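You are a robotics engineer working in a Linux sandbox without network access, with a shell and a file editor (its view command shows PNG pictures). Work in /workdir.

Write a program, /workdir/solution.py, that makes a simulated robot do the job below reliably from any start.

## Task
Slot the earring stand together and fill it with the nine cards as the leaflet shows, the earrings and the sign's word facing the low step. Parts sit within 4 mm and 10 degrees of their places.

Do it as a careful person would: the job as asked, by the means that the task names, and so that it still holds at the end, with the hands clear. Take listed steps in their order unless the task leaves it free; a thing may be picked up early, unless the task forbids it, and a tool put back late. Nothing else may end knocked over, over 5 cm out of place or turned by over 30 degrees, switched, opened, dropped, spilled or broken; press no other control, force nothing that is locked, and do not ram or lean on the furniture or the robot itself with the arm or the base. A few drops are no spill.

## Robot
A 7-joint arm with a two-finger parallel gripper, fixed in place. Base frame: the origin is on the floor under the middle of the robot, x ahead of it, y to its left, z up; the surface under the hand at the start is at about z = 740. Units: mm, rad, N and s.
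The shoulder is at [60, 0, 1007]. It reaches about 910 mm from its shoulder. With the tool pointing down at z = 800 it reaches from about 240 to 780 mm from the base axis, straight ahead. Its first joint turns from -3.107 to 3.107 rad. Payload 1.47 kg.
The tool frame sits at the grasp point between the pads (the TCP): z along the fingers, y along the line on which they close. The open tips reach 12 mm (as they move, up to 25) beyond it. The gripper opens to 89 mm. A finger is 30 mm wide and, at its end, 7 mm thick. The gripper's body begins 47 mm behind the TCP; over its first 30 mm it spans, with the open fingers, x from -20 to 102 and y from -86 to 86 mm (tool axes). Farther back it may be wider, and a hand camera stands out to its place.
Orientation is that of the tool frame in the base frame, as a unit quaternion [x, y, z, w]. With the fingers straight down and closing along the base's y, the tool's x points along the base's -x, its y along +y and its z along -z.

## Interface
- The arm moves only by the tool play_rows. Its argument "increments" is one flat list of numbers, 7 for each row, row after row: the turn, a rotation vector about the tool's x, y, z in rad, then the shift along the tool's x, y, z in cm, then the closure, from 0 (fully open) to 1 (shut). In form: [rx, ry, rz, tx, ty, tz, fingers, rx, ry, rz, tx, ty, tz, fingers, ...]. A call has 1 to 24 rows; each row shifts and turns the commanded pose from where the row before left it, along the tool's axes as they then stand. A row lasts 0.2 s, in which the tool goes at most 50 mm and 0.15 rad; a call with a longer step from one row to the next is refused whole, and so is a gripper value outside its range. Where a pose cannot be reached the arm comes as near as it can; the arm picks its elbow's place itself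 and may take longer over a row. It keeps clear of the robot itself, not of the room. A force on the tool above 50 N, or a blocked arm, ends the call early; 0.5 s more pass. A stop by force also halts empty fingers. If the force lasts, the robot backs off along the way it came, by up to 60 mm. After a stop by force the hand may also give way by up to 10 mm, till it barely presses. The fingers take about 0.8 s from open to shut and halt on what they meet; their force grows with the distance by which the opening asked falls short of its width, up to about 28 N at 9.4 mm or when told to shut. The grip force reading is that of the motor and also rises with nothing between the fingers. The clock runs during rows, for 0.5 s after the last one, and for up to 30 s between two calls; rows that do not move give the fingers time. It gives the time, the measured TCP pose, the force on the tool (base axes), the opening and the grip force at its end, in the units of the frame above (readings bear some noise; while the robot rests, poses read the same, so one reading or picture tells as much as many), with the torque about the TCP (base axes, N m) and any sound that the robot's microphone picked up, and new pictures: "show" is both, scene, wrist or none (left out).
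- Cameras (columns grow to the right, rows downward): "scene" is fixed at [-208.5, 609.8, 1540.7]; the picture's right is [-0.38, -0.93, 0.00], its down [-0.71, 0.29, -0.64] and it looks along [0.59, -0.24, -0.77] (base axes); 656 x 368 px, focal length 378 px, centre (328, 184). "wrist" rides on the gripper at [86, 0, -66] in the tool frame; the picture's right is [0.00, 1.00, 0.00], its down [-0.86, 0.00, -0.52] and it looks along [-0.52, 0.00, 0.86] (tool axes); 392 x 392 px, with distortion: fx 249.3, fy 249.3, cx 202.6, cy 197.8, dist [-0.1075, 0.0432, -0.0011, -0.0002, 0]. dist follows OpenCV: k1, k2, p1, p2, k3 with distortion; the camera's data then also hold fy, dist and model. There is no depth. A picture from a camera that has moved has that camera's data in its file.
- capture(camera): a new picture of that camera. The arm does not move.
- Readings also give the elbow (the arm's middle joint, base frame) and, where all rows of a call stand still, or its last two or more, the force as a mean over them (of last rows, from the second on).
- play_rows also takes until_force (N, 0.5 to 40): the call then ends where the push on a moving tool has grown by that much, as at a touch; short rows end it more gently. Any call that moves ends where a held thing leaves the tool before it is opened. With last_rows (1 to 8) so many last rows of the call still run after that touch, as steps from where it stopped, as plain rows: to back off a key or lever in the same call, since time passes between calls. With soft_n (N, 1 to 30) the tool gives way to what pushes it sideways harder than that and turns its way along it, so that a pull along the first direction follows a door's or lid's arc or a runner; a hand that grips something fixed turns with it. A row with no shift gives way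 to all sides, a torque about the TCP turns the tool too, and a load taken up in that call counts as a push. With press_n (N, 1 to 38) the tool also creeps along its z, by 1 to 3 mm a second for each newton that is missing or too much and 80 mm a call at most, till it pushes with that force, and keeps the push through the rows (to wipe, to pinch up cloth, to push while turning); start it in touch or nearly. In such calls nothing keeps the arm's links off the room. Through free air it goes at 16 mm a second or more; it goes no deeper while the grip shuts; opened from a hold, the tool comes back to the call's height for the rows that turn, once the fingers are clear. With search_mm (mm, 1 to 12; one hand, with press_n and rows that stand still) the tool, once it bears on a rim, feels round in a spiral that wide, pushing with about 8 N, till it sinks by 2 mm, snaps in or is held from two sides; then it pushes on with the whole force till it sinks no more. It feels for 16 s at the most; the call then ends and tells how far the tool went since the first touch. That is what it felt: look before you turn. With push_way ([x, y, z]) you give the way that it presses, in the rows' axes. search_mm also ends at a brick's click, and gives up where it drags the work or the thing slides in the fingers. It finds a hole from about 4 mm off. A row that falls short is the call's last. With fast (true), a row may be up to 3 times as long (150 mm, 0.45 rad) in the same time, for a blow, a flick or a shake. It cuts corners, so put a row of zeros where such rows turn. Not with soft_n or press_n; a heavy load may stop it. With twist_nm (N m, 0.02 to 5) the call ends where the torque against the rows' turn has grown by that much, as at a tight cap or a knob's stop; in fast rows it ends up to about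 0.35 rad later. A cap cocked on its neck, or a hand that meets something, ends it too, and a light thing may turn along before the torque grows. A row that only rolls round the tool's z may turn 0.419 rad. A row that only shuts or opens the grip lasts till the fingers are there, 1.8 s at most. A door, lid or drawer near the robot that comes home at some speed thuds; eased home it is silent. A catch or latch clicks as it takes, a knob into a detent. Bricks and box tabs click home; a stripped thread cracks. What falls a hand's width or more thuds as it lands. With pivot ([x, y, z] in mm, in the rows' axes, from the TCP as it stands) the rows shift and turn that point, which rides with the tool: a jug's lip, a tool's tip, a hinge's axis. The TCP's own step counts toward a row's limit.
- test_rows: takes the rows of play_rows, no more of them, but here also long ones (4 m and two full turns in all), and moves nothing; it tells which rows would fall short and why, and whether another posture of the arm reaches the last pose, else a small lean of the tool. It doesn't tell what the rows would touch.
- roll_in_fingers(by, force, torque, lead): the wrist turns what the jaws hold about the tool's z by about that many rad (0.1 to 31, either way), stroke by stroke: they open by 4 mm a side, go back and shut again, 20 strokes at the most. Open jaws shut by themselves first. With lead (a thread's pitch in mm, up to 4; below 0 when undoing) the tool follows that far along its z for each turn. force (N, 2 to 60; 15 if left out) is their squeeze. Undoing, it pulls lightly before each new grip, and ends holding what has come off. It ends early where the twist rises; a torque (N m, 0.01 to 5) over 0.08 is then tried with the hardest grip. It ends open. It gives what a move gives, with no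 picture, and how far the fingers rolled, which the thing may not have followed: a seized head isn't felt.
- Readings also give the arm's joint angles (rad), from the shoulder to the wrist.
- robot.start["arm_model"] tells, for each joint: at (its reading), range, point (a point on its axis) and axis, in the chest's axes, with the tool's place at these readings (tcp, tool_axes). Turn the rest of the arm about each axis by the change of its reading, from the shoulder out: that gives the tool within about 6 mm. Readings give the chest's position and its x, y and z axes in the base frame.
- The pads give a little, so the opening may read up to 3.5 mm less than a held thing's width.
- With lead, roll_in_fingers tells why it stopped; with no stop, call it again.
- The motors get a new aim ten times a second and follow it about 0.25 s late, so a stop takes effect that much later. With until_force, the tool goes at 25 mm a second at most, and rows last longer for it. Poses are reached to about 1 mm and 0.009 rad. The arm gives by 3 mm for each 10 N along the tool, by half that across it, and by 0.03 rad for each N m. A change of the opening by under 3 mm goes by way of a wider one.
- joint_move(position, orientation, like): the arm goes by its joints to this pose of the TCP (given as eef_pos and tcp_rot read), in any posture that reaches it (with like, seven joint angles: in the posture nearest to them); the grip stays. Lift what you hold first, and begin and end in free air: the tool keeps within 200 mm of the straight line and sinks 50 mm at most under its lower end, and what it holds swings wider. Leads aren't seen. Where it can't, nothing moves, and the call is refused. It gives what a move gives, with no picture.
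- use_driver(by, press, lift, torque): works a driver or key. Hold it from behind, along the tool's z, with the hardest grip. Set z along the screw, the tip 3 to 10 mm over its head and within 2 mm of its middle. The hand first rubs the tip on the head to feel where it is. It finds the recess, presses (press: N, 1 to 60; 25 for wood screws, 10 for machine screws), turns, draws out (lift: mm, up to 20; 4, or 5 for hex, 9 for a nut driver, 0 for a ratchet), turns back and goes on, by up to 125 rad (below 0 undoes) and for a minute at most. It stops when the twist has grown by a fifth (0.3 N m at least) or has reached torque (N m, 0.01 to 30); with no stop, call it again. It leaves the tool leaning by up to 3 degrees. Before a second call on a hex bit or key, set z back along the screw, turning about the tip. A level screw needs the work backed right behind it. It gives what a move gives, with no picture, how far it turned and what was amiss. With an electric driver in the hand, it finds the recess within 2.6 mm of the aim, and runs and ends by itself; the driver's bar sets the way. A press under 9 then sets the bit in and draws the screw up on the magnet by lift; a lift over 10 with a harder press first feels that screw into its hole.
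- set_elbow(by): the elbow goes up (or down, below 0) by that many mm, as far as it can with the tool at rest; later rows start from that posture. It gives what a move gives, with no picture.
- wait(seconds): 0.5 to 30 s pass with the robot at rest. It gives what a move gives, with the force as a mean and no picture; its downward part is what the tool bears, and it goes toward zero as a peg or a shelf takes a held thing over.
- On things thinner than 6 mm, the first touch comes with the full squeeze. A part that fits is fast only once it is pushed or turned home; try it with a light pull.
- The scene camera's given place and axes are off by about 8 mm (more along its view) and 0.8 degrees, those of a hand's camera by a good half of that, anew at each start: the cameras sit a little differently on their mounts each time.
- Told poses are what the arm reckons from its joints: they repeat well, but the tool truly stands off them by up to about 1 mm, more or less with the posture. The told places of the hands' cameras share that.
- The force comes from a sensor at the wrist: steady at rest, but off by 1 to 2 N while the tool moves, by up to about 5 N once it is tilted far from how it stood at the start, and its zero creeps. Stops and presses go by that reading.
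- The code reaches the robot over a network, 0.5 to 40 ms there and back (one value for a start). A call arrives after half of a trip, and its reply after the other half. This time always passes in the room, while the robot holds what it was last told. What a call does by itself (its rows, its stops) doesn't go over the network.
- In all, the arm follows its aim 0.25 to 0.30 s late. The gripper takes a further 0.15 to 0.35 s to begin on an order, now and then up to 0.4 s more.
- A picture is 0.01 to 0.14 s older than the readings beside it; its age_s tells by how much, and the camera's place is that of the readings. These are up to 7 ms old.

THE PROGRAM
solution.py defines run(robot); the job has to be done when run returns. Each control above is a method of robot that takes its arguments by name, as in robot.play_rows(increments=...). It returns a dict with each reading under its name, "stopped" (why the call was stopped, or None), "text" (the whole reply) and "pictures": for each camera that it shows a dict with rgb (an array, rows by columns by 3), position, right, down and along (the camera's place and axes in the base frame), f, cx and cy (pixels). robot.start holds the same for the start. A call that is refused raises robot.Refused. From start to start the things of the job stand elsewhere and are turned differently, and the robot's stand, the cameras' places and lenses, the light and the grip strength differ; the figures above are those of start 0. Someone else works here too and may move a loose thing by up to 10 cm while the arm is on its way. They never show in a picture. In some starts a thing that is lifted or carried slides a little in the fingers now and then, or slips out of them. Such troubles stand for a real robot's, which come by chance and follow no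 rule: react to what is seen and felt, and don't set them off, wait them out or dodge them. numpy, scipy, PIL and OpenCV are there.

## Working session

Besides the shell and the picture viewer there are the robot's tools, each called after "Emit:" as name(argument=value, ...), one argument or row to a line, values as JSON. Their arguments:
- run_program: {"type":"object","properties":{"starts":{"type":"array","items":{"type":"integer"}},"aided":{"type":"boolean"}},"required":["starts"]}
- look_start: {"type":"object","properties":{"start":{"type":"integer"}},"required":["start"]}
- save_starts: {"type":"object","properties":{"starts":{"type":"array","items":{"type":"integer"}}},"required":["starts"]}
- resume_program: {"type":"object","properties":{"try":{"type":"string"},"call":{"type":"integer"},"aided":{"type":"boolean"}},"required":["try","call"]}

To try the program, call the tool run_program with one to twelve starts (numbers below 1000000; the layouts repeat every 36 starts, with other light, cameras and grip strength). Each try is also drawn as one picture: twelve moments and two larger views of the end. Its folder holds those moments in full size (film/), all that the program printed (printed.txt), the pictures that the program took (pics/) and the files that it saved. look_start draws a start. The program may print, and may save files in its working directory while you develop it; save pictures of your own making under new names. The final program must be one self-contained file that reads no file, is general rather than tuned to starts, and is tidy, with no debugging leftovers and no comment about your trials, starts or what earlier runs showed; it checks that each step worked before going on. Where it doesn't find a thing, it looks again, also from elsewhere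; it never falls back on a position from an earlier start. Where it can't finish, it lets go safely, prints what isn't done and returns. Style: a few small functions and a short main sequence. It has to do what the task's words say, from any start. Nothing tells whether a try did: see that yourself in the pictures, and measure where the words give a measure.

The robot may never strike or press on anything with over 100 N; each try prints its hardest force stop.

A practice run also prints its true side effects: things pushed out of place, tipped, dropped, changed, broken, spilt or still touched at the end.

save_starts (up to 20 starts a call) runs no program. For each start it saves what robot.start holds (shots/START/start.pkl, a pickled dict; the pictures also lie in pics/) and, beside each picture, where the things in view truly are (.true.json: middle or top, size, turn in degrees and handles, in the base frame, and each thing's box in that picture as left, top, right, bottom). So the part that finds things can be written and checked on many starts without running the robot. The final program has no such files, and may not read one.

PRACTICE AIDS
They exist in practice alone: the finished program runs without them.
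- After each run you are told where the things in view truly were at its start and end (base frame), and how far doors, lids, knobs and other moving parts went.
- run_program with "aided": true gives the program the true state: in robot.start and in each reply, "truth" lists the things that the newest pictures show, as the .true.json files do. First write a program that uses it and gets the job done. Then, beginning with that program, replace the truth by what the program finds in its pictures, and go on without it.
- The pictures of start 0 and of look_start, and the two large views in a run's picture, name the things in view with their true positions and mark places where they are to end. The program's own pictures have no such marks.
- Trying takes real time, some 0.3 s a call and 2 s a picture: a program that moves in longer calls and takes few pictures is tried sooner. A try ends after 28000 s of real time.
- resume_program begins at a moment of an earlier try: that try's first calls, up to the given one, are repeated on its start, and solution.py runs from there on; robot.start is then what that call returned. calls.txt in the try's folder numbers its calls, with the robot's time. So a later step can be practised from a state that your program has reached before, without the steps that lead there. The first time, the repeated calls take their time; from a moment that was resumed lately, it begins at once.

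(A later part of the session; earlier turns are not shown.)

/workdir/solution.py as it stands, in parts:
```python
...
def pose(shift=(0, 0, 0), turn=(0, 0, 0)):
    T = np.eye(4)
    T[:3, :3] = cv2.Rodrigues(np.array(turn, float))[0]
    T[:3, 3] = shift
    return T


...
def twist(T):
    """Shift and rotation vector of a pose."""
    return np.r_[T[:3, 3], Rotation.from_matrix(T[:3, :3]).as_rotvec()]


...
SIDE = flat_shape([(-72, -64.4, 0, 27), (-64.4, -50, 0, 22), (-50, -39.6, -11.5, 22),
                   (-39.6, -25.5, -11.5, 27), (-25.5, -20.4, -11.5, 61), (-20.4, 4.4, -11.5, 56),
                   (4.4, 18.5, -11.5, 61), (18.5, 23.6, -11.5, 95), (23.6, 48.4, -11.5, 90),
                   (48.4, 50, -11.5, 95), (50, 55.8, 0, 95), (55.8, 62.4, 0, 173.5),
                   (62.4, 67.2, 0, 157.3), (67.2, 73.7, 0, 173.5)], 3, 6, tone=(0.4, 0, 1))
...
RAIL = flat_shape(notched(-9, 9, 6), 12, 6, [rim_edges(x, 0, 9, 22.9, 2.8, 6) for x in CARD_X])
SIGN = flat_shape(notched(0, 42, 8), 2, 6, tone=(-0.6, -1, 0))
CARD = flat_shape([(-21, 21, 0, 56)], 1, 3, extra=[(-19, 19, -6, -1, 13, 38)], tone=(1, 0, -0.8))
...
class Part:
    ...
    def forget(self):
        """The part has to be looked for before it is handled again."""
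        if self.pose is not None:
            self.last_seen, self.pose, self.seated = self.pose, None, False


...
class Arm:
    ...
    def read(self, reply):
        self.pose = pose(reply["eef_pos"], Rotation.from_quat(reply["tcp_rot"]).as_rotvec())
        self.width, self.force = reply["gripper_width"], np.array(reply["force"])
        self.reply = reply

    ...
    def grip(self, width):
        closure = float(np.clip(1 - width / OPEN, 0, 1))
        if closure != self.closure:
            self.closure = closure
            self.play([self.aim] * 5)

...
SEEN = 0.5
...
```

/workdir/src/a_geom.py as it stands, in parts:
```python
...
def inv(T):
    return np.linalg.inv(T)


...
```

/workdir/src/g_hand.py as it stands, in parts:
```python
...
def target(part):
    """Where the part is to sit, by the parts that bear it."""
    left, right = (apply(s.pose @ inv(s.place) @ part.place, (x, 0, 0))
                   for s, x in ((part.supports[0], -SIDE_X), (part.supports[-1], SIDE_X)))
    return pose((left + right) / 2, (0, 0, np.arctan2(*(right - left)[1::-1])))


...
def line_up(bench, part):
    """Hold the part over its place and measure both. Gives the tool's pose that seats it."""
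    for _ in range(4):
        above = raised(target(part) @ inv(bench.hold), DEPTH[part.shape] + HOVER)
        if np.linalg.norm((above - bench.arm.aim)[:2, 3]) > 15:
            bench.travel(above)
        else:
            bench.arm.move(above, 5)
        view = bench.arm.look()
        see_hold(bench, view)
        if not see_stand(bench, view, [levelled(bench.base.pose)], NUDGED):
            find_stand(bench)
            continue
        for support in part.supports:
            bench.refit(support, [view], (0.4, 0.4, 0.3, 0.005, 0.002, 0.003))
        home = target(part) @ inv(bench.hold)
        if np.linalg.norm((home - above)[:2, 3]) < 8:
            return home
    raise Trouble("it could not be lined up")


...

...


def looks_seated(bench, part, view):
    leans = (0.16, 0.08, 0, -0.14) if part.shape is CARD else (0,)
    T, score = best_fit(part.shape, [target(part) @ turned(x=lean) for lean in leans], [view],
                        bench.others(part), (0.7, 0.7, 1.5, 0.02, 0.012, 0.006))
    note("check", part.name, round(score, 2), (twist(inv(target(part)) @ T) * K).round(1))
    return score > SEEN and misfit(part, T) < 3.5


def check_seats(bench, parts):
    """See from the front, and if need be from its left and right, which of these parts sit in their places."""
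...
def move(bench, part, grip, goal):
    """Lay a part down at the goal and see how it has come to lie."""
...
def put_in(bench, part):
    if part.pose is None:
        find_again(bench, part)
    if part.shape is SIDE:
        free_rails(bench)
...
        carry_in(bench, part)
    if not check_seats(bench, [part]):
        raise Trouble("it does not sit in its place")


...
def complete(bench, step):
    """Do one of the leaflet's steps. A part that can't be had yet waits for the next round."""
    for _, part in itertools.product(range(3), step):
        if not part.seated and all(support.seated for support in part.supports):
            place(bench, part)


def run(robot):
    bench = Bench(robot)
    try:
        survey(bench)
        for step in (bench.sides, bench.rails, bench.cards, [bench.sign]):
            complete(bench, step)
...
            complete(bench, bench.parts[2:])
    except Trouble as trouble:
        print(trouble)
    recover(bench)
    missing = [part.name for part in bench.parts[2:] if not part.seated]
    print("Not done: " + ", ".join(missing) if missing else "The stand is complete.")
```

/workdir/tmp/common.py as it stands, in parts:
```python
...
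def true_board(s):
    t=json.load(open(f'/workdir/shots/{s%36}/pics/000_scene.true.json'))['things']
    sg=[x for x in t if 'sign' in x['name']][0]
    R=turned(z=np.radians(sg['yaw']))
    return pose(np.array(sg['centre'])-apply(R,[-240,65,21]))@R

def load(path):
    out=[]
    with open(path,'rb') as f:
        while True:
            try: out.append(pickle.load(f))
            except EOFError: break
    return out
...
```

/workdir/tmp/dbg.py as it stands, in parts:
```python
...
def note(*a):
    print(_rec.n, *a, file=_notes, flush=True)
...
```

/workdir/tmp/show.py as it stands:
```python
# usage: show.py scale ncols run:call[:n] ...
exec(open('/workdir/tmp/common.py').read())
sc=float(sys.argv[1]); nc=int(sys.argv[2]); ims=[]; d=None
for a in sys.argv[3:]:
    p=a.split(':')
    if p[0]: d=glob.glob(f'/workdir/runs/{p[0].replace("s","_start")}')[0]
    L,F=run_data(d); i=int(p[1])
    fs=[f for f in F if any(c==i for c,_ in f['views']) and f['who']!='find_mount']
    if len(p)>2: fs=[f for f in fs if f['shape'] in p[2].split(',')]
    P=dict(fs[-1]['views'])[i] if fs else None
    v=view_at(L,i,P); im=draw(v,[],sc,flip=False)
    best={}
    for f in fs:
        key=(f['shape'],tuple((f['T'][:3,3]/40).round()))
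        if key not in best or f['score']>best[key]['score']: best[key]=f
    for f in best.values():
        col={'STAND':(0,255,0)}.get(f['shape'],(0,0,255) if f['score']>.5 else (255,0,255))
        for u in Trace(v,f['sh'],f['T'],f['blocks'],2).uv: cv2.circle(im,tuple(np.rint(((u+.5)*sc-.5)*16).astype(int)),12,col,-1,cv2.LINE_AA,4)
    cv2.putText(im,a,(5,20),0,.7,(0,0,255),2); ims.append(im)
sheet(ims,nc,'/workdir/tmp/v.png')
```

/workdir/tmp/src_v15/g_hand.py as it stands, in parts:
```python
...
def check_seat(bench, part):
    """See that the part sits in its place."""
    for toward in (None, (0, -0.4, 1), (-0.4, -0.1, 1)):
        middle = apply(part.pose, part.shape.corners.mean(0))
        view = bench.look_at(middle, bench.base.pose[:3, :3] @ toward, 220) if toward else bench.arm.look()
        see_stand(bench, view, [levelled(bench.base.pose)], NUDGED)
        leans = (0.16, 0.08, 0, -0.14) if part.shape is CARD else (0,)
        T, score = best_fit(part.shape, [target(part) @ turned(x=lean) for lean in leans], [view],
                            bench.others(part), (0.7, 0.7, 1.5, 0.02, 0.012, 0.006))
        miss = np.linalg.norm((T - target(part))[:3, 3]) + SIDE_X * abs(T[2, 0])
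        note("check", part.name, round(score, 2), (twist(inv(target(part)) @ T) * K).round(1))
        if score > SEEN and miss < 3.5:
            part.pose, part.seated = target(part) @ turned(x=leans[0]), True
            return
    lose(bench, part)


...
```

```bash
cd /workdir && python - <<'E'
p='src/g_hand.py'; s=open(p).read()
def rep(a,b):
    global s
    assert a in s, a
    s=s.replace(a,b)
rep('''    if part.last_seen is not None:
        part.forget()
    for _ in range(4):''','''    for _ in range(4):''')
rep('''    if part.face_seen and np.linalg.norm((part.pose - target(part))[:3, 3]) > 4 or not part.face_seen:
''','''    if misfit(part, part.pose) > 3:
''')
rep('''def looks_seated(''','''def misfit(part, T):
    """How far a part at T is from sitting in its place, at its ends."""
    tilt = abs(T[2, 0]) + (T[2, 2] < 0.97)
    return np.linalg.norm((T - target(part))[:3, 3]) + part.shape.corners[:, 0].max() * tilt


def looks_seated(''')
rep('''    miss = np.linalg.norm((T - target(part))[:3, 3]) + part.shape.corners[:, 0].max() * abs(T[2, 0])
''','')
rep("score > SEEN and miss < 3.5","score > SEEN and misfit(part, T) < 3.5")
rep('''        check_seats(bench, [part for part in bench.parts[2:] if part.seated][::-1])
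        complete(bench, bench.parts[2:])
''','''        if bench.sign.seated and not check_seats(bench, [part for part in bench.parts[:1:-1] if part.seated]):
            complete(bench, bench.parts[2:])
''')
open(p,'w').write(s)
E
cat > tmp/slide.py <<'E'

# ---- practice harness: grip off the planned spot without telling the program
_close0, _slid = close_on, set()
def close_on(bench, part, grip, tool):
    rng = np.random.default_rng(_rec.n)
    if part.name not in _slid and rng.random() < {SIDE: .9, RAIL: .5, CARD: .3, SIGN: .9}[part.shape] and len(grip.path) == 1:
        size = {SIDE: 14, RAIL: 6, CARD: 7, SIGN: 10}[part.shape]
        off = pose((0, 0, 15)) @ pose((rng.uniform(-.6, .6) * size, 0, -rng.uniform(.2, 1) * size), (0, rng.uniform(-.06, .06), 0)) @ pose((0, 0, -15))
        note('SLIDE', part.name, (twist(off) * K).round(1))
        tool = tool @ off; bench.arm.move(tool, 3)
    _slid.add(part.name)
    _close0(bench, part, grip, tool)
E
cat src/*.py tmp/dbg.py tmp/slide.py > solution.py; python -m pyflakes solution.py | head
```

```text
python3.13: No module named pyflakes
```

Emit:
run_program(
  starts=[33,34,35],
  aided=true,
)

```text
start 33: the program ran to its end; ended at 818 s after 398 calls; force stops 0; side effects: none; picture: runs/024_start33/film.png
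truly, at the start (base frame, mm): stepped side middle [504.0, 441.0, 847.0], turned -45.0 degrees; stepped side middle [568.0, 377.0, 847.0], turned -45.0 degrees; slotted rail middle [385.0, 258.0, 761.0], turned -45.0 degrees; red disc earring card middle [77.0, 650.0, 786.0], turned -45.0 degrees; teal disc earring card middle [160.0, 645.0, 786.0], turned -45.0 degrees; yellow disc earring card middle [-5.0, 655.0, 786.0], turned -45.0 degrees; slotted rail middle [424.0, 296.0, 761.0], turned -45.0 degrees; teal drop earring card middle [72.0, 733.0, 786.0], turned -45.0 degrees; yellow drop earring card middle [82.0, 567.0, 786.0], turned -45.0 degrees; red drop earring card middle [121.0, 606.0, 786.0], turned -45.0 degrees; slotted rail middle [462.0, 334.0, 761.0], turned -45.0 degrees; yellow bar earring card middle [38.0, 611.0, 786.0], turned -45.0 degrees; red bar earring card middle [33.0, 694.0, 786.0], turned -45.0 degrees; teal bar earring card middle [116.0, 689.0, 786.0], turned -45.0 degrees; earrings sign middle [202.0, 760.0, 773.0], turned -45.0 degrees; earring stand base middle [325.0, 544.0, 761.0], turned -45.0 degrees
truly, at the end (base frame, mm): stepped side middle [265.0, 604.0, 851.0], turned -45.0 degrees; stepped side middle [385.0, 483.0, 851.0], turned -45.0 degrees; slotted rail middle [349.0, 568.0, 863.0], turned -45.0 degrees; red disc earring card middle [244.0, 541.0, 823.0], turned -45.0 degrees; teal disc earring card middle [282.0, 502.0, 823.0], turned -45.0 degrees; yellow disc earring card middle [320.0, 464.0, 823.0], turned -45.0 degrees; slotted rail middle [318.0, 537.0, 829.0], turned -45.0 degrees; teal drop earring card middle [275.0, 572.0, 857.0], turned -45.0 degrees; yellow drop earring card middle [313.0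, 533.0, 857.0], turned -45.0 degrees; red drop earring card middle [351.0, 495.0, 857.0], turned -45.0 degrees; slotted rail middle [287.0, 506.0, 795.0], turned -45.0 degrees; yellow bar earring card middle [307.0, 602.0, 891.0], turned -45.0 degrees; red bar earring card middle [345.0, 564.0, 891.0], turned -45.0 degrees; teal bar earring card middle [383.0, 525.0, 891.0], turned -45.0 degrees; earrings sign middle [370.0, 588.0, 941.0], turned -45.0 degrees; earring stand base middle [325.0, 544.0, 761.0], turned -45.0 degrees
The stand is complete.

start 34: the program ran to its end; ended at 3182 s after 1403 calls; force stops 0; side effects: stand card bar red on the floor; picture: runs/024_start34/film.png
truly, at the start (base frame, mm): stepped side middle [568.0, -45.0, 847.0], turned -90.0 degrees; stepped side middle [568.0, -135.0, 847.0], turned -90.0 degrees; slotted rail middle [353.0, -17.0, 761.0], turned 95.0 degrees; red disc earring card middle [414.0, 405.0, 786.0], turned -90.0 degrees; teal disc earring card middle [469.0, 343.0, 786.0], turned -90.0 degrees; yellow disc earring card middle [359.0, 467.0, 786.0], turned -90.0 degrees; slotted rail middle [410.0, -70.0, 761.0], turned -86.0 degrees; teal drop earring card middle [469.0, 467.0, 786.0], turned -90.0 degrees; yellow drop earring card middle [359.0, 343.0, 786.0], turned -90.0 degrees; red drop earring card middle [414.0, 343.0, 786.0], turned -90.0 degrees; slotted rail middle [463.0, -90.0, 761.0], turned -90.0 degrees; yellow bar earring card middle [359.0, 405.0, 786.0], turned -90.0 degrees; red bar earring card middle [414.0, 467.0, 786.0], turned -90.0 degrees; teal bar earring card middle [469.0, 405.0, 786.0], turned -90.0 degrees; earrings sign middle [580.0, 395.0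, 773.0], turned -90.0 degrees; earring stand base middle [515.0, 155.0, 761.0], turned -90.0 degrees
truly, at the end (base frame, mm): stepped side middle [516.0, 240.0, 851.0], turned -90.0 degrees; stepped side middle [516.0, 70.0, 851.0], turned -90.0 degrees; slotted rail middle [464.0, 155.0, 795.0], turned 90.0 degrees; red disc earring card middle [457.0, 209.0, 823.0], turned -90.0 degrees; teal disc earring card middle [457.0, 155.0, 823.0], turned -90.0 degrees; yellow disc earring card middle [458.0, 101.0, 823.0], turned -90.0 degrees; slotted rail middle [552.0, 155.0, 863.0], turned -90.0 degrees; teal drop earring card middle [501.0, 209.0, 857.0], turned -90.0 degrees; yellow drop earring card middle [501.0, 156.0, 857.0], turned -90.0 degrees; red drop earring card middle [501.0, 101.0, 857.0], turned -90.0 degrees; slotted rail middle [508.0, 155.0, 829.0], turned -90.0 degrees; yellow bar earring card middle [440.0, -179.0, 756.0], turned 179.0 degrees; teal bar earring card middle [363.0, 159.0, 756.0], turned -100.0 degrees; earrings sign middle [580.0, 155.0, 941.0], turned -90.0 degrees; earring stand base middle [516.0, 155.0, 761.0], turned -90.0 degrees; earring stand board middle [490.0, 155.0, 753.0], turned -90.0 degrees
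teal bar: the arm was stopped on its way
teal bar: the arm was stopped on its way
teal bar: the arm was stopped on its way
teal bar: there is no room to grip it
red bar: the arm was stopped on its way
red bar: the arm was stopped on its way
red bar: the fingers missed it
red bar: the fingers missed it
yellow bar: the fingers missed it
yellow bar: the fingers missed it
yellow bar: the fingers missed it
yellow bar: the fingers missed it
teal bar: there is no room to grip it
red bar: the fingers missed it
red bar: the arm was stopped on its way
red bar: the fingers missed it
red bar: the fingers missed it
yellow bar: the fingers missed it
yellow bar: the fingers missed it
yellow bar: the fingers missed it
yellow bar: the fingers missed it
teal bar: there is no room to grip it
red bar: the fingers missed it
red bar: the fingers missed it
red bar: the fingers missed it
red bar: the fingers missed it
yellow bar: the fingers missed it
yellow bar: the fingers missed it
yellow bar: the fingers missed it
yellow bar: the fingers missed it
Not done: teal bar, red bar, yellow bar

start 35: the program ran to its end; ended at 785 s after 372 calls; force stops 0; side effects: none; picture: runs/024_start35/film.png
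truly, at the start (base frame, mm): stepped side middle [469.0, 334.0, 847.0], turned -45.0 degrees; stepped side middle [532.0, 271.0, 847.0], turned -45.0 degrees; slotted rail middle [194.0, 382.0, 761.0], turned -44.0 degrees; red disc earring card middle [42.0, 544.0, 786.0], turned -45.0 degrees; teal disc earring card middle [125.0, 539.0, 786.0], turned -45.0 degrees; yellow disc earring card middle [-41.0, 549.0, 786.0], turned -45.0 degrees; slotted rail middle [388.0, 190.0, 761.0], turned -45.0 degrees; teal drop earring card middle [37.0, 626.0, 786.0], turned -45.0 degrees; yellow drop earring card middle [47.0, 461.0, 786.0], turned -45.0 degrees; red drop earring card middle [86.0, 500.0, 786.0], turned -45.0 degrees; slotted rail middle [426.0, 228.0, 761.0], turned -45.0 degrees; yellow bar earring card middle [3.0, 505.0, 786.0], turned -45.0 degrees; red bar earring card middle [-2.0, 588.0, 786.0], turned -45.0 degrees; teal bar earring card middle [81.0, 583.0, 786.0], turned -45.0 degrees; earrings sign middle [166.0, 654.0, 773.0], turned -45.0 degrees
truly, at the end (base frame, mm): stepped side middle [230.0, 499.0, 851.0], turned -45.0 degrees; stepped side middle [350.0, 378.0, 851.0], turned -45.0 degrees; slotted rail middle [314.0, 463.0, 863.0], turned -45.0 degrees; red disc earring card middle [210.0, 434.0, 823.0], turned -45.0 degrees; teal disc earring card middle [248.0, 397.0, 823.0], turned -45.0 degrees; yellow disc earring card middle [287.0, 359.0, 823.0], turned -45.0 degrees; slotted rail middle [283.0, 432.0, 829.0], turned -45.0 degrees; teal drop earring card middle [240.0, 466.0, 857.0], turned -45.0 degrees; yellow drop earring card middle [278.0, 428.0, 857.0], turned -45.0 degrees; red drop earring card middle [317.0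, 389.0, 857.0], turned -45.0 degrees; slotted rail middle [253.0, 401.0, 795.0], turned -45.0 degrees; yellow bar earring card middle [271.0, 497.0, 891.0], turned -45.0 degrees; red bar earring card middle [310.0, 459.0, 891.0], turned -45.0 degrees; teal bar earring card middle [348.0, 421.0, 891.0], turned -45.0 degrees; earrings sign middle [335.0, 484.0, 941.0], turned -45.0 degrees; earring stand base middle [290.0, 438.0, 761.0], turned -45.0 degrees
top rail: the fingers missed it
The stand is complete.
```

```bash
cd /workdir; grep -E "SLIDE|squared|fit square|inserted|TROUBLE" runs/024_start33/notes.txt | cut -c1-100 | grep -A4 SLIDE | head -48; tail -16 runs/024_start33/notes.txt | cut -c1-90
```

```text
28 SLIDE left side [  7.3   0.  -11.4   0.   -3.2   0. ]
36 inserted left side (0, 0) 15.6 [0.6 0.9 0. ]
39 squared [ 0.1  0.4 14.4]
42   fit square_up SIDE 0.71 [-2.4  0.1  0.   0.1 -0.   0.3]
49 inserted left side (0, 0) 0.7 [-0.3 -0.5  2.7]
59 SLIDE right side [ 5.7  0.  -4.1  0.  -0.8  0. ]
68 inserted right side (0, 0) 5.9 [1.  0.9 0.3]
71 squared [-0.6 -0.8  5. ]
74   fit square_up SIDE 0.64 [-3.3 -1.  -0.   0.1  0.  -0.1]
81 inserted right side (0, 0) 0.8 [-0.2 -0.3  3.2]
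91 SLIDE low rail [ 3.3  0.  -5.1  0.  -1.4  0. ]
100 inserted low rail (0, 0) 7.4 [-0.1 -0.1  1.1]
106 inserted low rail (0, 0) 7.2 [0.3 0.1 0.8]
112 inserted low rail (2, 0) 6.7 [0.2 0.1 1. ]
117 inserted low rail (-2, 0) 1.2 [ 0.3 -0.1  1.4]
--
142 SLIDE top rail [-3.7  0.  -4.3  0.   3.2  0. ]
150 inserted top rail (0, 0) 0.5 [ 0.3 -0.8  0.9]
166 inserted yellow disc (0, 0) 6.3 [ 0.  -0.7  1.4]
169 squared [-0.4  0.3  4.3]
172   fit square_up CARD 0.47 [-3.8 -0.4  0.   3.6 -0.  -0.1]
--
187 SLIDE teal disc [-0.9  0.  -4.2  0.  -1.3  0. ]
195 inserted teal disc (0, 0) 14.2 [ 0.6 -1.7  1.3]
198 squared [-0.4 -0.4  7.3]
201   fit square_up CARD 0.46 [-7.2 -0.5  0.   2.9 -0.   0.2]
209 inserted teal disc (0, 0) 8.5 [ 0.4 -1.4  1.1]
--
266 SLIDE teal drop [ 0.1  0.  -6.5  0.  -1.6  0. ]
274 inserted teal drop (0, 0) 8.8 [ 0.3 -0.9  1.6]
277 squared [0.5 0.6 7.2]
280   fit square_up CARD 0.35 [ 0.8 -0.   0.   1.8  0.  -0.1]
287 inserted teal drop (0, 0) 1.5 [ 0.4 -0.8  1.5]
--
344 SLIDE sign [-0.8  0.  -9.8  0.  -0.9  0. ]
352 inserted sign (0, 0) 16.9 [0.  0.1 0.7]
355 squared [-1.6  0.3  8.1]
358   fit square_up SIGN 0.45 [ 0.6 -0.5 -0.   0.9  0.  -0.3]
366 inserted sign (0, 0) 8.3 [ 0.1 -0.2  1.1]
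397 check teal disc 0.74 [-0.1 -0.9 -0.1  6.9 -0.1  0. ]
397   fit looks_seated CARD 0.76 [-0.   0.6  0.3 -1.   0.   0. ]
397   fit looks_seated CARD 0.71 [-0.3 -0.3 -0.1  2.4  0.1 -0. ]
397   fit looks_seated CARD 0.31 [ 0.4 -0.3 -0.1  0.5  0.1  0. ]
397   fit looks_seated CARD 0.13 [-0.   0.1 -0.1 -0.2 -0.1  0. ]
397 check yellow disc 0.76 [-0.   0.5  0.4  8.1  0.   0. ]
397   fit looks_seated RAIL 0.76 [-0.1  0.1 -0.5  0.7 -0.   0. ]
397 check top rail 0.76 [-0.1  0.1 -0.5  0.7 -0.   0. ]
397   fit looks_seated RAIL 0.61 [-0.3 -0.3 -0.3  0.8  0.   0.1]
397 check middle rail 0.61 [-0.3 -0.3 -0.3  0.8  0.   0.1]
397   fit looks_seated RAIL 0.56 [-0.2 -0.3  0.1 -0.1 -0.   0.1]
397 check low rail 0.56 [-0.2 -0.3  0.1 -0.1 -0.   0.1]
397   fit looks_seated SIDE 0.58 [-0.1 -0.1 -0.2  0.  -0.4  0. ]
397 check right side 0.58 [-0.1 -0.1 -0.2  0.  -0.4  0. ]
397   fit looks_seated SIDE 0.62 [ 0.1 -0.2  0.2  0.1 -0.4  0. ]
397 check left side 0.62 [ 0.1 -0.2  0.2  0.1 -0.4  0. ]
```

```bash
cd /workdir && grep -v "see_stand\|line_up" runs/024_start34/notes.txt | sed -n '/gripped teal bar/,$p' | cut -c1-250 | head -60
```

```text
321 gripped teal bar 2.0 [-2.7  0.3 -0.3] 24.3 0.04 1
324   held truth teal bar [-0.8 -0.5 -1.9] 0 0.2
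327 inserted teal bar (0, 0) 9.9 [-0.9  0.3  0.2]
330 squared [-0.2  0.3  6.6]
333   fit square_up CARD 0.49 [-1.   0.1  0.   3.1 -0.  -0.1]
335 gripped teal bar 2.0 [-0.7  0.4 -0.2] 24.1 0.04 1
337    # play_rows 660.0 ['stopped in row 1: the held thing left the tool; the commanded pose is now the measured one']
337 TROUBLE the arm was stopped on its way
345 votes 1.93 [  -2. -165.   20.]
352 spot teal bar 0.77 [  -0. -187.    6.   -1.  126.  128.]
352 matches [0. 0. 0. 0.] [ 0.  -0.1 -0.1  0. ]
352 move teal bar 0.87 2.0 7 [ 254.  -86.   39.  -58. -139.   61.]
359   fit pick CARD 0.78 [ 0.5  0.9 -0.   0.3  0.   0.4]
368 gripped teal bar 2.0 [-0.9 -0.2 -1. ] 24.0 0.87 7
370    # play_rows 743.5 ['out of reach, approached as far as the arm can: row 22 (row 22: joint 5, 6 at its end (1 is at the shoulder); ']
370 TROUBLE the arm was stopped on its way
378    # play_rows 768.1 ['out of reach, approached as far as the arm can: row 19 (row 19: joint 6, 7 at its end (1 is at the shoulder); ']
378 TROUBLE the arm was stopped on its way
379    # play_rows 769.0 ['out of reach, approached as far as the arm can: row 2 (row 2: joint 6, 7 at its end (1 is at the shoulder); sh']
387 votes 2.22 [  -4. -158.   22.]
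396 spot teal bar 0.73 [   1. -125.    7.  -10. -123.  120.]
396 matches [0. 0. 0. 0.] [-0.1  0.   0.  -0.1]
396 TROUBLE there is no room to grip it
402   fit pick CARD 0.53 [ 0.2  0.3  0.   2.1 -0.  -0.7]
405 gripped red bar 2.0 [-2.5  0.2  0.1] 24.3 0.04 1
407    # play_rows 838.8 ['heard: thud', 'stopped in row 18: the held thing left the tool; the commanded pose is now the measured one']
407 TROUBLE the arm was stopped on its way
415 votes 2.99 [-187.  -16.   27.]
425 spot red bar 0.7 [-192.   14.    1.   72.   -1.   -0.]
425 matches [0.   0.33 0.44 0.  ] [ 0.   -0.1   0.23  0.  ]
425 move red bar 0.04 22 1 [317. -75.   1. -69.  69. -69.]
429   fit pick CARD 0.69 [ 0.2 -0.3 -0.8 -0.4 -0.   0. ]
432 gripped red bar 25.8 [-0.9  0.   0.6] 27.6 0.04 1
434    # play_rows 912.7 ['heard: thud', 'stopped in row 14: the held thing left the tool; the commanded pose is now the measured one']
434 TROUBLE the arm was stopped on its way
442 votes 3.0 [-192.  -27.   25.]
452 spot red bar 0.74 [-192.  -50.   25.    0.  151.   97.]
452 matches [0.   0.6  0.46 0.  ] [ 0.   0.2 -0.1  0. ]
452 move red bar 0.04 22 1 [317. -75.   1. -69.  69. -69.]
456   fit pick CARD 0.73 [ 0.3 -0.3 -0.2 -0.6 -0.   0.3]
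459 gripped red bar 25.8 [-0.9 -0.1  1.6] 27.4 0.04 1
474 spot red bar 0.71 [320. -73.   1. -70.  69. -69.]
474 matches [0.43 0.   0.   0.32] [ 0.23  0.    0.   -0.08]
478   fit pick CARD 0.6 [ 0.5  0.2 -0.1  0.  -0.   0.1]
489 gripped red bar 0.0 [-0.4  1.2  1.8] 21.5 0.69 9
491 TROUBLE the fingers missed it
500 votes 2.91 [338. -77.  19.]
508 spot red bar 0.76 [369. -73.   1. -69. -69.  69.]
508 matches [0.32 0.   0.   0.42] [-0.08  0.    0.    0.25]
512   fit pick CARD 0.7 [ 1.1  0.3 -0.1 -0.3  0.   0.3]
523 gripped red bar 0.0 [-0.9  0.9  1.8] 23.0 0.69 9
525 TROUBLE the fingers missed it
530   fit pick CARD 0.4 [ 0.  -0.1 -0.   1.5  0.  -0.2]
532 SLIDE yellow bar [-4.2  0.  -1.5  0.   2.7  0. ]
534 gripped yellow bar 2.0 [-2.6  0.3  0. ] 23.9 0.04 1
537   held truth yellow bar [-3.2 -0.8 -6.7] 4 0.1
540 inserted yellow bar (0, 0) 9.6 [-2.  -0.2  0.9]
544    # play_rows 1179.4 ['stopped in row 8: the held thing left the tool; the commanded pose is now the measured one']
544 squared [0.1 0.4 8.6]
547   fit square_up CARD 0.36 [ 1.7 -2.2 -0.   0.7  0.  -0.1]
```

```bash
cd /workdir; cat tmp/calls.py | head -20; python tmp/calls.py runs/024_start34 323 337 | cut -c1-220; python tmp/calls.py runs/024_start33 163 182 | cut -c1-220
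```

```text
exec(open('/workdir/tmp/common.py').read())
d=sys.argv[1]; a=int(sys.argv[2]); b=int(sys.argv[3])
s=int(d.rstrip('/').split('start')[1].split('_')[0]); TB=true_board(s)
L=load(f'{d}/log.pkl')
for i,(n,k,r) in enumerate(L):
    if a<=i<=b:
        if 'eef_pos' in r:
            T=inv(TB)@pose(r['eef_pos'],Rotation.from_quat(r['tcp_rot']).as_rotvec())
            print(i,n,r['time'],len(k.get('increments',[]))//7,{x:y for x,y in k.items() if x not in('increments','position','orientation','like')},T[:3,3].round(1),'z',T[:3,2].round(3),'hd',round(np.degrees(np.arctan2(T[1,0],T[0,0])),1),'F',r['force'],'M',r['moment'],'w',r['gripper_width'],r['gripper_force'],(r['stopped'] or '')[:60])
            if len(sys.argv)>4: print(np.reshape(k.get('increments',[]),(-1,7)).round(3))
        else: print(i,n)
323 play_rows 638.1 24 {} [ 55.9  37.9 206. ] z [-0.     0.003 -1.   ] hd -179.7 F [-0.3, 0.2, -0.3] M [-0.04, -0.03, 0.0] w 2.0 24.0 
324 capture
325 play_rows 640.0 6 {'until_force': 4} [ 56.2  36.6 188.1] z [-0.     0.003 -1.   ] hd -179.7 F [-0.5, 0.3, -0.4] M [-0.05, -0.05, -0.01] w 2.0 24.3 
326 play_rows 641.8 12 {'until_force': 4} [ 56.   37.1 184.2] z [-0.     0.003 -1.   ] hd -179.7 F [-1.1, 0.4, -0.2] M [-0.07, -0.06, -0.01] w 2.0 23.4 stopped in row 6: the force on the tool changed by as much a
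327 play_rows 643.1 10 {'until_force': 5} [ 55.9  37.2 184.2] z [-0.     0.003 -1.   ] hd -179.7 F [-0.9, 0.3, 0.2] M [-0.07, 0.0, -0.01] w 2.0 24.6 stopped in row 4: the force on the tool changed by as much a
328 play_rows 645.1 7 {} [ 56.  37. 205.] z [-0.     0.006 -1.   ] hd -179.7 F [-0.6, 0.4, -0.4] M [-0.07, -0.07, -0.01] w 2.0 24.4 
329 play_rows 649.2 18 {} [   0.1 -128.8   91.7] z [-0.008 -0.003 -1.   ] hd 179.6 F [-0.6, 0.3, -0.2] M [-0.05, -0.06, -0.01] w 2.0 24.5 
330 play_rows 651.5 13 {'until_force': 2.5} [   0.9 -128.7   71.3] z [-0.008 -0.003 -1.   ] hd 179.6 F [-0.9, -0.5, 0.5] M [0.0, -0.06, 0.0] w 2.0 24.6 stopped in row 9: the force on the tool changed by as much a
331 play_rows 653.1 5 {} [   0.8 -128.7   71.3] z [-0.008 -0.003 -1.   ] hd 179.6 F [-0.6, 0.1, -0.3] M [-0.02, -0.08, -0.01] w 8.2 0.0 
332 play_rows 654.4 4 {'until_force': 3} [   0.7 -128.6   64.5] z [-0.001 -0.001 -1.   ] hd -179.9 F [-0.6, 0.4, -0.3] M [-0.07, -0.07, 0.0] w 8.2 0.1 
333 capture
334 play_rows 655.4 2 {'until_force': 3} [   0.7 -128.7   64.5] z [-0.001 -0.001 -1.   ] hd -179.9 F [-0.7, 0.4, -0.2] M [-0.07, -0.07, 0.0] w 8.2 0.0 
335 play_rows 657.3 5 {} [   0.6 -128.7   64.4] z [ 0.008 -0.003 -1.   ] hd -179.9 F [-0.7, 0.4, -0.2] M [-0.08, -0.08, 0.0] w 2.0 24.1 
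336 play_rows 659.2 7 {'until_force': 15} [   0.3 -128.7   84.6] z [ 0.008 -0.003 -1.   ] hd -179.9 F [-0.5, 0.4, -0.2] M [-0.08, -0.05, -0.01] w 0.0 22.7 
337 play_rows 660.0 18 {} [   0.  -127.8   85.8] z [ 0.01   0.001 -1.   ] hd -179.9 F [0.4, 0.5, 0.2] M [-0.08, 0.05, -0.02] w 0.0 22.6 stopped in row 1: the held thing left the tool; the commande
163 capture
164 play_rows 336.9 6 {'until_force': 4} [ 53.7 -52.9 120.4] z [-0.003  0.003 -1.   ] hd 180.0 F [0.2, -0.7, 0.5] M [0.1, 0.03, 0.01] w 1.9 17.1 
165 play_rows 339.2 13 {'until_force': 4} [ 53.2 -52.6 112.4] z [-0.003  0.003 -1.   ] hd 180.0 F [0.2, -0.7, 1.1] M [0.11, 0.04, 0.0] w 1.9 17.3 stopped in row 9: the force on the tool changed by as much a
166 play_rows 340.5 7 {'until_force': 5} [ 53.2 -52.5 112.4] z [-0.003  0.003 -1.   ] hd 180.0 F [0.0, -0.7, 1.4] M [0.1, 0.02, 0.0] w 1.9 17.2 stopped in row 4: the force on the tool changed by as much a
167 play_rows 342.7 8 {} [ 53.4 -52.8 136.5] z [-0.01  -0.002 -1.   ] hd 180.0 F [-0.1, -0.8, 0.3] M [0.13, -0.01, 0.0] w 1.9 17.4 
168 play_rows 345.5 11 {} [  -0.9 -129.7   90.9] z [-0.004 -0.002 -1.   ] hd 180.0 F [-0.1, -0.6, 0.5] M [0.09, -0.03, 0.01] w 1.9 17.2 
169 play_rows 348.0 13 {'until_force': 2.5} [  -1.4 -129.5   68.6] z [-0.004 -0.002 -1.   ] hd 180.0 F [0.1, -0.7, 0.7] M [0.07, 0.0, 0.0] w 1.9 17.5 stopped in row 10: the force on the tool changed by as much 
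170 play_rows 349.5 5 {} [  -1.6 -129.5   68.7] z [-0.004 -0.002 -1.   ] hd 180.0 F [0.0, -0.6, 0.3] M [0.09, -0.01, 0.01] w 8.0 0.1 
171 play_rows 350.7 3 {'until_force': 3} [   0.2 -129.8   63.9] z [-0.004 -0.002 -1.   ] hd 180.0 F [0.2, -0.7, 0.4] M [0.1, 0.02, 0.0] w 8.0 0.1 
172 capture
173 play_rows 351.7 2 {'until_force': 3} [  -0.6 -128.9   63.9] z [-0.004 -0.002 -1.   ] hd 180.0 F [-0.1, -0.6, 0.4] M [0.09, -0.01, 0.01] w 8.0 0.1 
174 play_rows 353.7 5 {} [  -0.6 -129.    63.9] z [ 0.003  0.003 -1.   ] hd 180.0 F [0.1, -0.7, 0.3] M [0.1, 0.01, 0.01] w 1.9 17.8 
175 play_rows 355.6 7 {'until_force': 15} [  -0.6 -129.4   84.5] z [ 0.003  0.003 -1.   ] hd 180.0 F [0.1, -0.7, 0.3] M [0.1, 0.01, -0.01] w 1.9 17.2 
176 play_rows 358.6 12 {} [ 53.7 -52.9 136.8] z [ 0.003  0.003 -1.   ] hd 180.0 F [-0.1, -0.4, 0.2] M [0.06, -0.02, 0.0] w 1.9 16.9 
177 capture
178 play_rows 360.6 6 {'until_force': 4} [ 53.7 -52.9 120. ] z [ 0.003  0.003 -1.   ] hd 180.0 F [0.2, -0.6, 0.1] M [0.08, 0.03, 0.0] w 1.9 17.7 
179 play_rows 363.6 13 {'until_force': 4} [ 53.5 -52.9 107.9] z [ 0.006  0.002 -1.   ] hd 180.0 F [0.3, -1.0, 0.8] M [0.09, 0.05, 0.0] w 1.9 16.9 stopped in row 12: the force on the tool changed by as much 
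180 play_rows 365.5 5 {} [ 53.5 -52.9 107.9] z [ 0.006  0.002 -1.   ] hd 180.0 F [0.2, -0.6, 0.2] M [0.09, 0.03, 0.0] w 17.9 0.1 
181 play_rows 367.5 7 {} [ 53.3 -53.2 148.1] z [ 0.005  0.004 -1.   ] hd 180.0 F [0.3, -0.6, 0.6] M [0.08, 0.04, 0.0] w 17.9 0.1 
182 play_rows 371.9 19 {} [ 73.5 -71.1 212.5] z [-0.159  0.069 -0.985] hd -110.4 F [0.2, -0.5, 0.4] M [0.05, 0.03, 0.0] w 17.9 0.1 
```

```bash
cd /workdir && grep -E "held truth (yellow disc|teal disc|teal drop|sign)|fit square|inserted (teal disc|sign)" runs/024_start33/notes.txt | cut -c1-90; python tmp/show.py 1.3 3 024s33:172 024s33:201 024s33:280 024s33:358 024s33:206 024s33:191
```

```text
42   fit square_up SIDE 0.71 [-2.4  0.1  0.   0.1 -0.   0.3]
74   fit square_up SIDE 0.64 [-3.3 -1.  -0.   0.1  0.  -0.1]
163   held truth yellow disc [ 0.  -1.1 -5.2] 0 0.2
172   fit square_up CARD 0.47 [-3.8 -0.4  0.   3.6 -0.  -0.1]
177   held truth yellow disc [-0.2 -0.7 -0.5] 0 0.2
192   held truth teal disc [-1.8 -0.8 -7.7] 1 0.3
195 inserted teal disc (0, 0) 14.2 [ 0.6 -1.7  1.3]
201   fit square_up CARD 0.46 [-7.2 -0.5  0.   2.9 -0.   0.2]
206   held truth teal disc [-2.  -0.5 -1.1] 0 0.1
209 inserted teal disc (0, 0) 8.5 [ 0.4 -1.4  1.1]
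212   held truth teal disc [-2.  -0.9  0.2] 0 0.1
215 inserted teal disc (2, 0) 1.4 [ 0.1 -1.   1.3]
271   held truth teal drop [-2.2 -1.2 -7.3] 2 0.2
280   fit square_up CARD 0.35 [ 0.8 -0.   0.   1.8  0.  -0.1]
285   held truth teal drop [-2.3 -1.4 -0.5] 0 0.1
349   held truth sign [-5.1 -1.1 -8.7] 1 0.1
352 inserted sign (0, 0) 16.9 [0.  0.1 0.7]
358   fit square_up SIGN 0.45 [ 0.6 -0.5 -0.   0.9  0.  -0.3]
363   held truth sign [-6.6 -0.5 -0.7] 0 0.2
366 inserted sign (0, 0) 8.3 [ 0.1 -0.2  1.1]
369   held truth sign [-6.4 -1.1 -0.7] 1 0.6
372 inserted sign (2, 0) 8.3 [0.4 0.  1.4]
375   held truth sign [-6.4 -0.5 -0.8] 0 0.2
378 inserted sign (-2, 0) 8.4 [0.5 0.1 1.1]
384   fit square_up SIGN 0.54 [-5.3 -0.3  0.   0.5  0.   0.1]
389   held truth sign [-0.5 -0.8 -0.3] 0 0.2
391 inserted sign (0, 0) 1.0 [0.6 0.3 0.9]Traceback (most recent call last):
  File "/workdir/tmp/show.py", line 11, in <module>
    v=view_at(L,i,P); im=draw(v,[],sc,flip=False)
  File "<string>", line 49, in view_at
KeyError: 'wrist'
```

View /workdir/tmp/v.png

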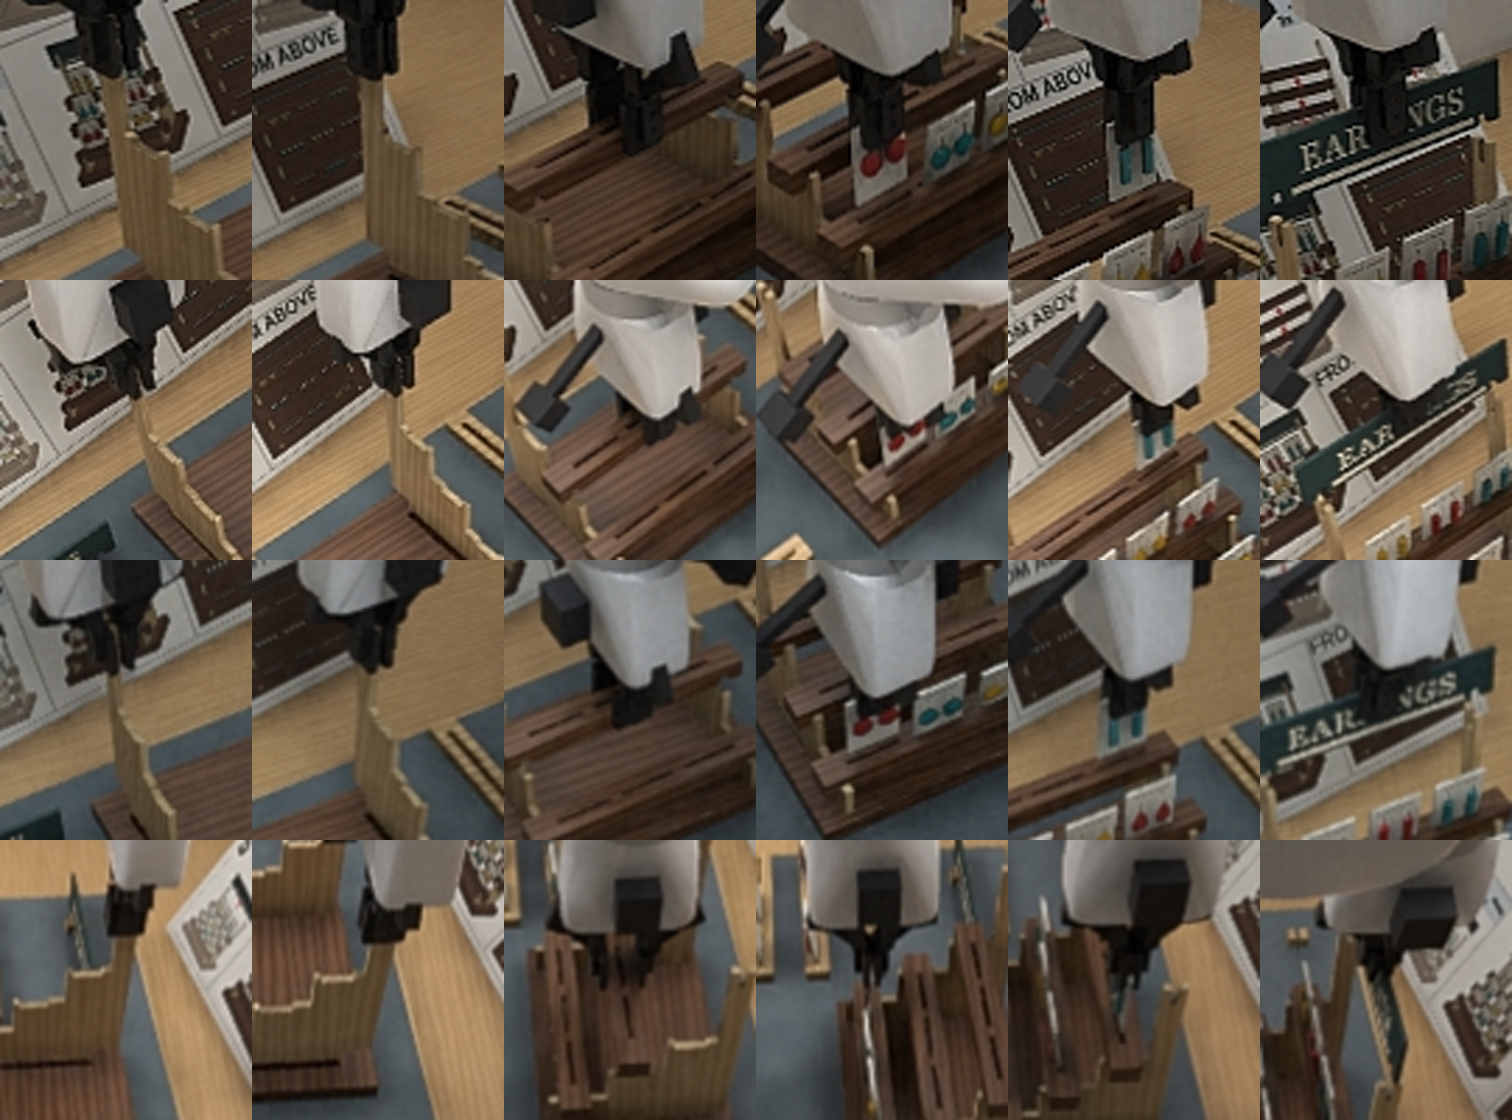

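```bash
cd /workdir && python tmp/show.py 1.2 3 024s33:172 024s33:201 024s33:280 024s33:358 024s33:363 020s10:317
```

```text
(no output)
```

View /workdir/tmp/v.png

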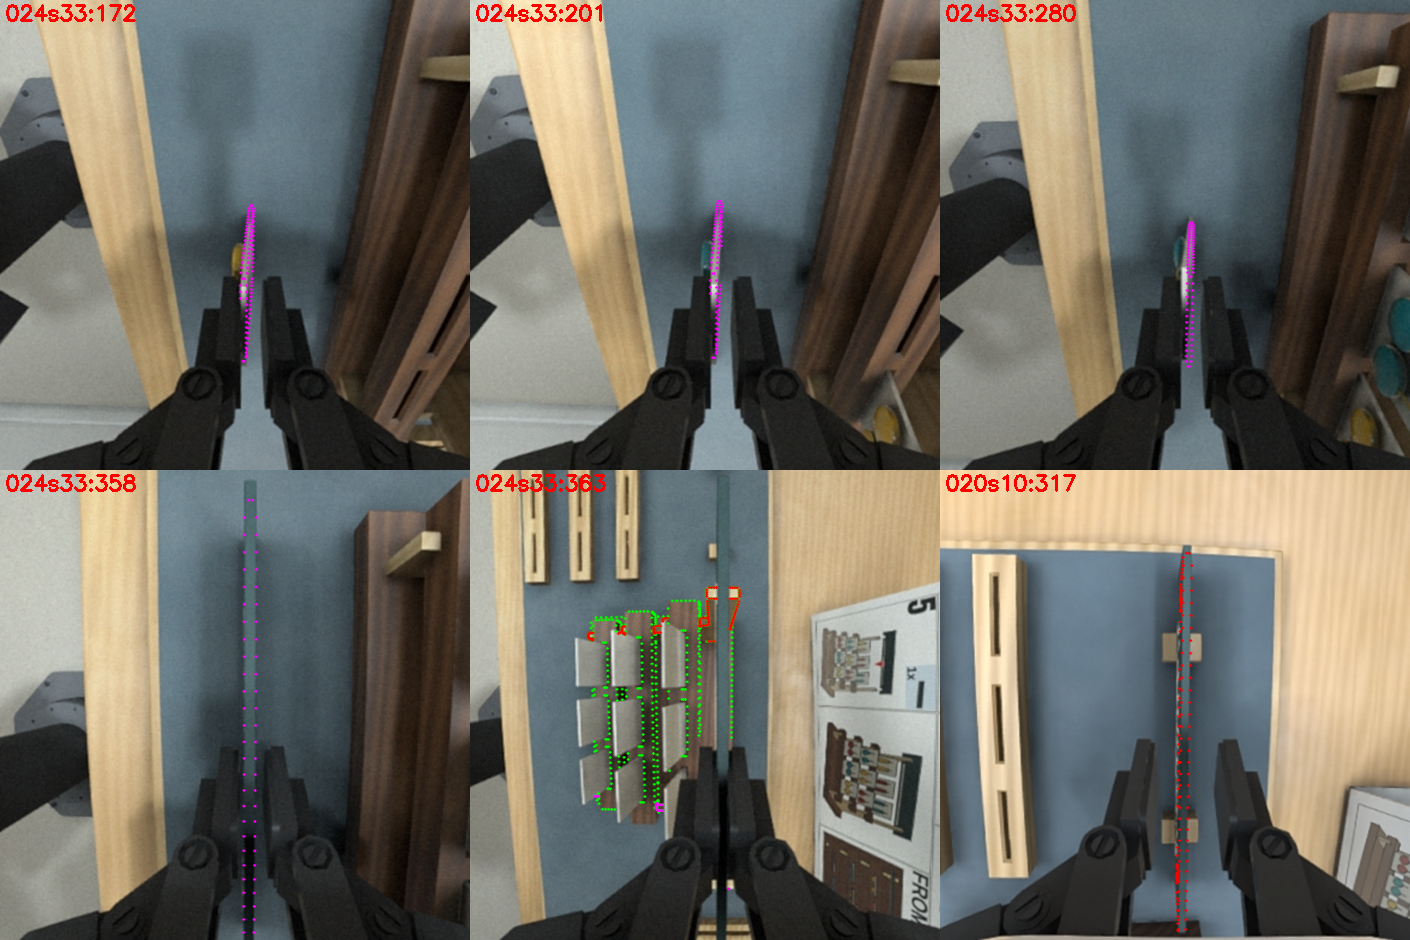

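```bash
cd /workdir && python - <<'E'
exec(open('/workdir/tmp/common.py').read())
L=load('runs/024_start34/log.pkl'); m=L[0][2]['arm_model']
for k in m: print(k,np.round(m[k],2).tolist())
TB=true_board(34)
for i in (358,368,369,370,371,372,373,374,375,376,377,378,379,380):
    r=L[i][2]
    if 'eef_pos' in r:
        T=inv(TB)@pose(r['eef_pos'],Rotation.from_quat(r['tcp_rot']).as_rotvec()); print(i,L[i][0],T[:3,3].round(),T[:3,2].round(2),T[:3,0].round(2),r['joint angles'],r['gripper_width'])
print([l for l in L[370][2]['text'].split('\n') if 'reach' in l])
E
grep -h -o "out of reach.*" runs/0[12]*/notes.txt | cut -c1-110 | sed 's/row [0-9]*//g' | sort | uniq -c
```

```text
at [-1.69, -0.83, 1.09, 2.08, 0.71, 1.54, 2.33]
range [[-3.05, 3.05], [-2.02, 2.06], [-3.05, 3.05], [-0.05, 3.16], [-3.05, 3.05], [-1.66, 3.11], [-3.05, 3.05]]
point [[60.0, 0.0, 0.0], [60.0, 0.0, 0.0], [86.4, 213.6, 198.8], [130.5, 191.5, 216.7], [404.2, -23.7, 262.9], [404.2, -23.7, 262.9], [456.4, -78.7, 165.8]]
axis [[0.0, 0.0, 1.0], [0.99, -0.12, 0.0], [0.09, 0.73, 0.68], [0.53, 0.54, -0.65], [0.69, -0.72, -0.04], [0.73, 0.69, -0.0], [-0.0, 0.0, -1.0]]
      1 out of reach, approached as far as the arm can:  (: joint 5, 6 at its end (1 is at the shoulder); 
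      1 out of reach, approached as far as the arm can:  (: joint 6, 7 at its end (1 is at the shoulder); 
      1 out of reach, approached as far as the arm can:  (: joint 6, 7 at its end (1 is at the shoulder); sh
      1 out of reach, approached as far as the arm can:  (: the arm is stretched; short by 1.0 mm and 0.08
      1 out of reach, approached as far as the arm can:  (: the arm is stretched; short by 1.0 mm and 0.10
      2 out of reach, approached as far as the arm can:  (: the arm is stretched; short by 2.0 mm and 0.10Traceback (most recent call last):
  File "<stdin>", line 3, in <module>
    return _wrapfunc(a, 'round', decimals=decimals, out=out)
    return _wrapit(obj, method, *args, **kwds)
    result = getattr(arr, method)(*args, **kwds)
numpy._core._exceptions._UFuncOutputCastingError: Cannot cast ufunc 'multiply' output from dtype('float64') to dtype('bool') with casting rule 'same_kind'
```

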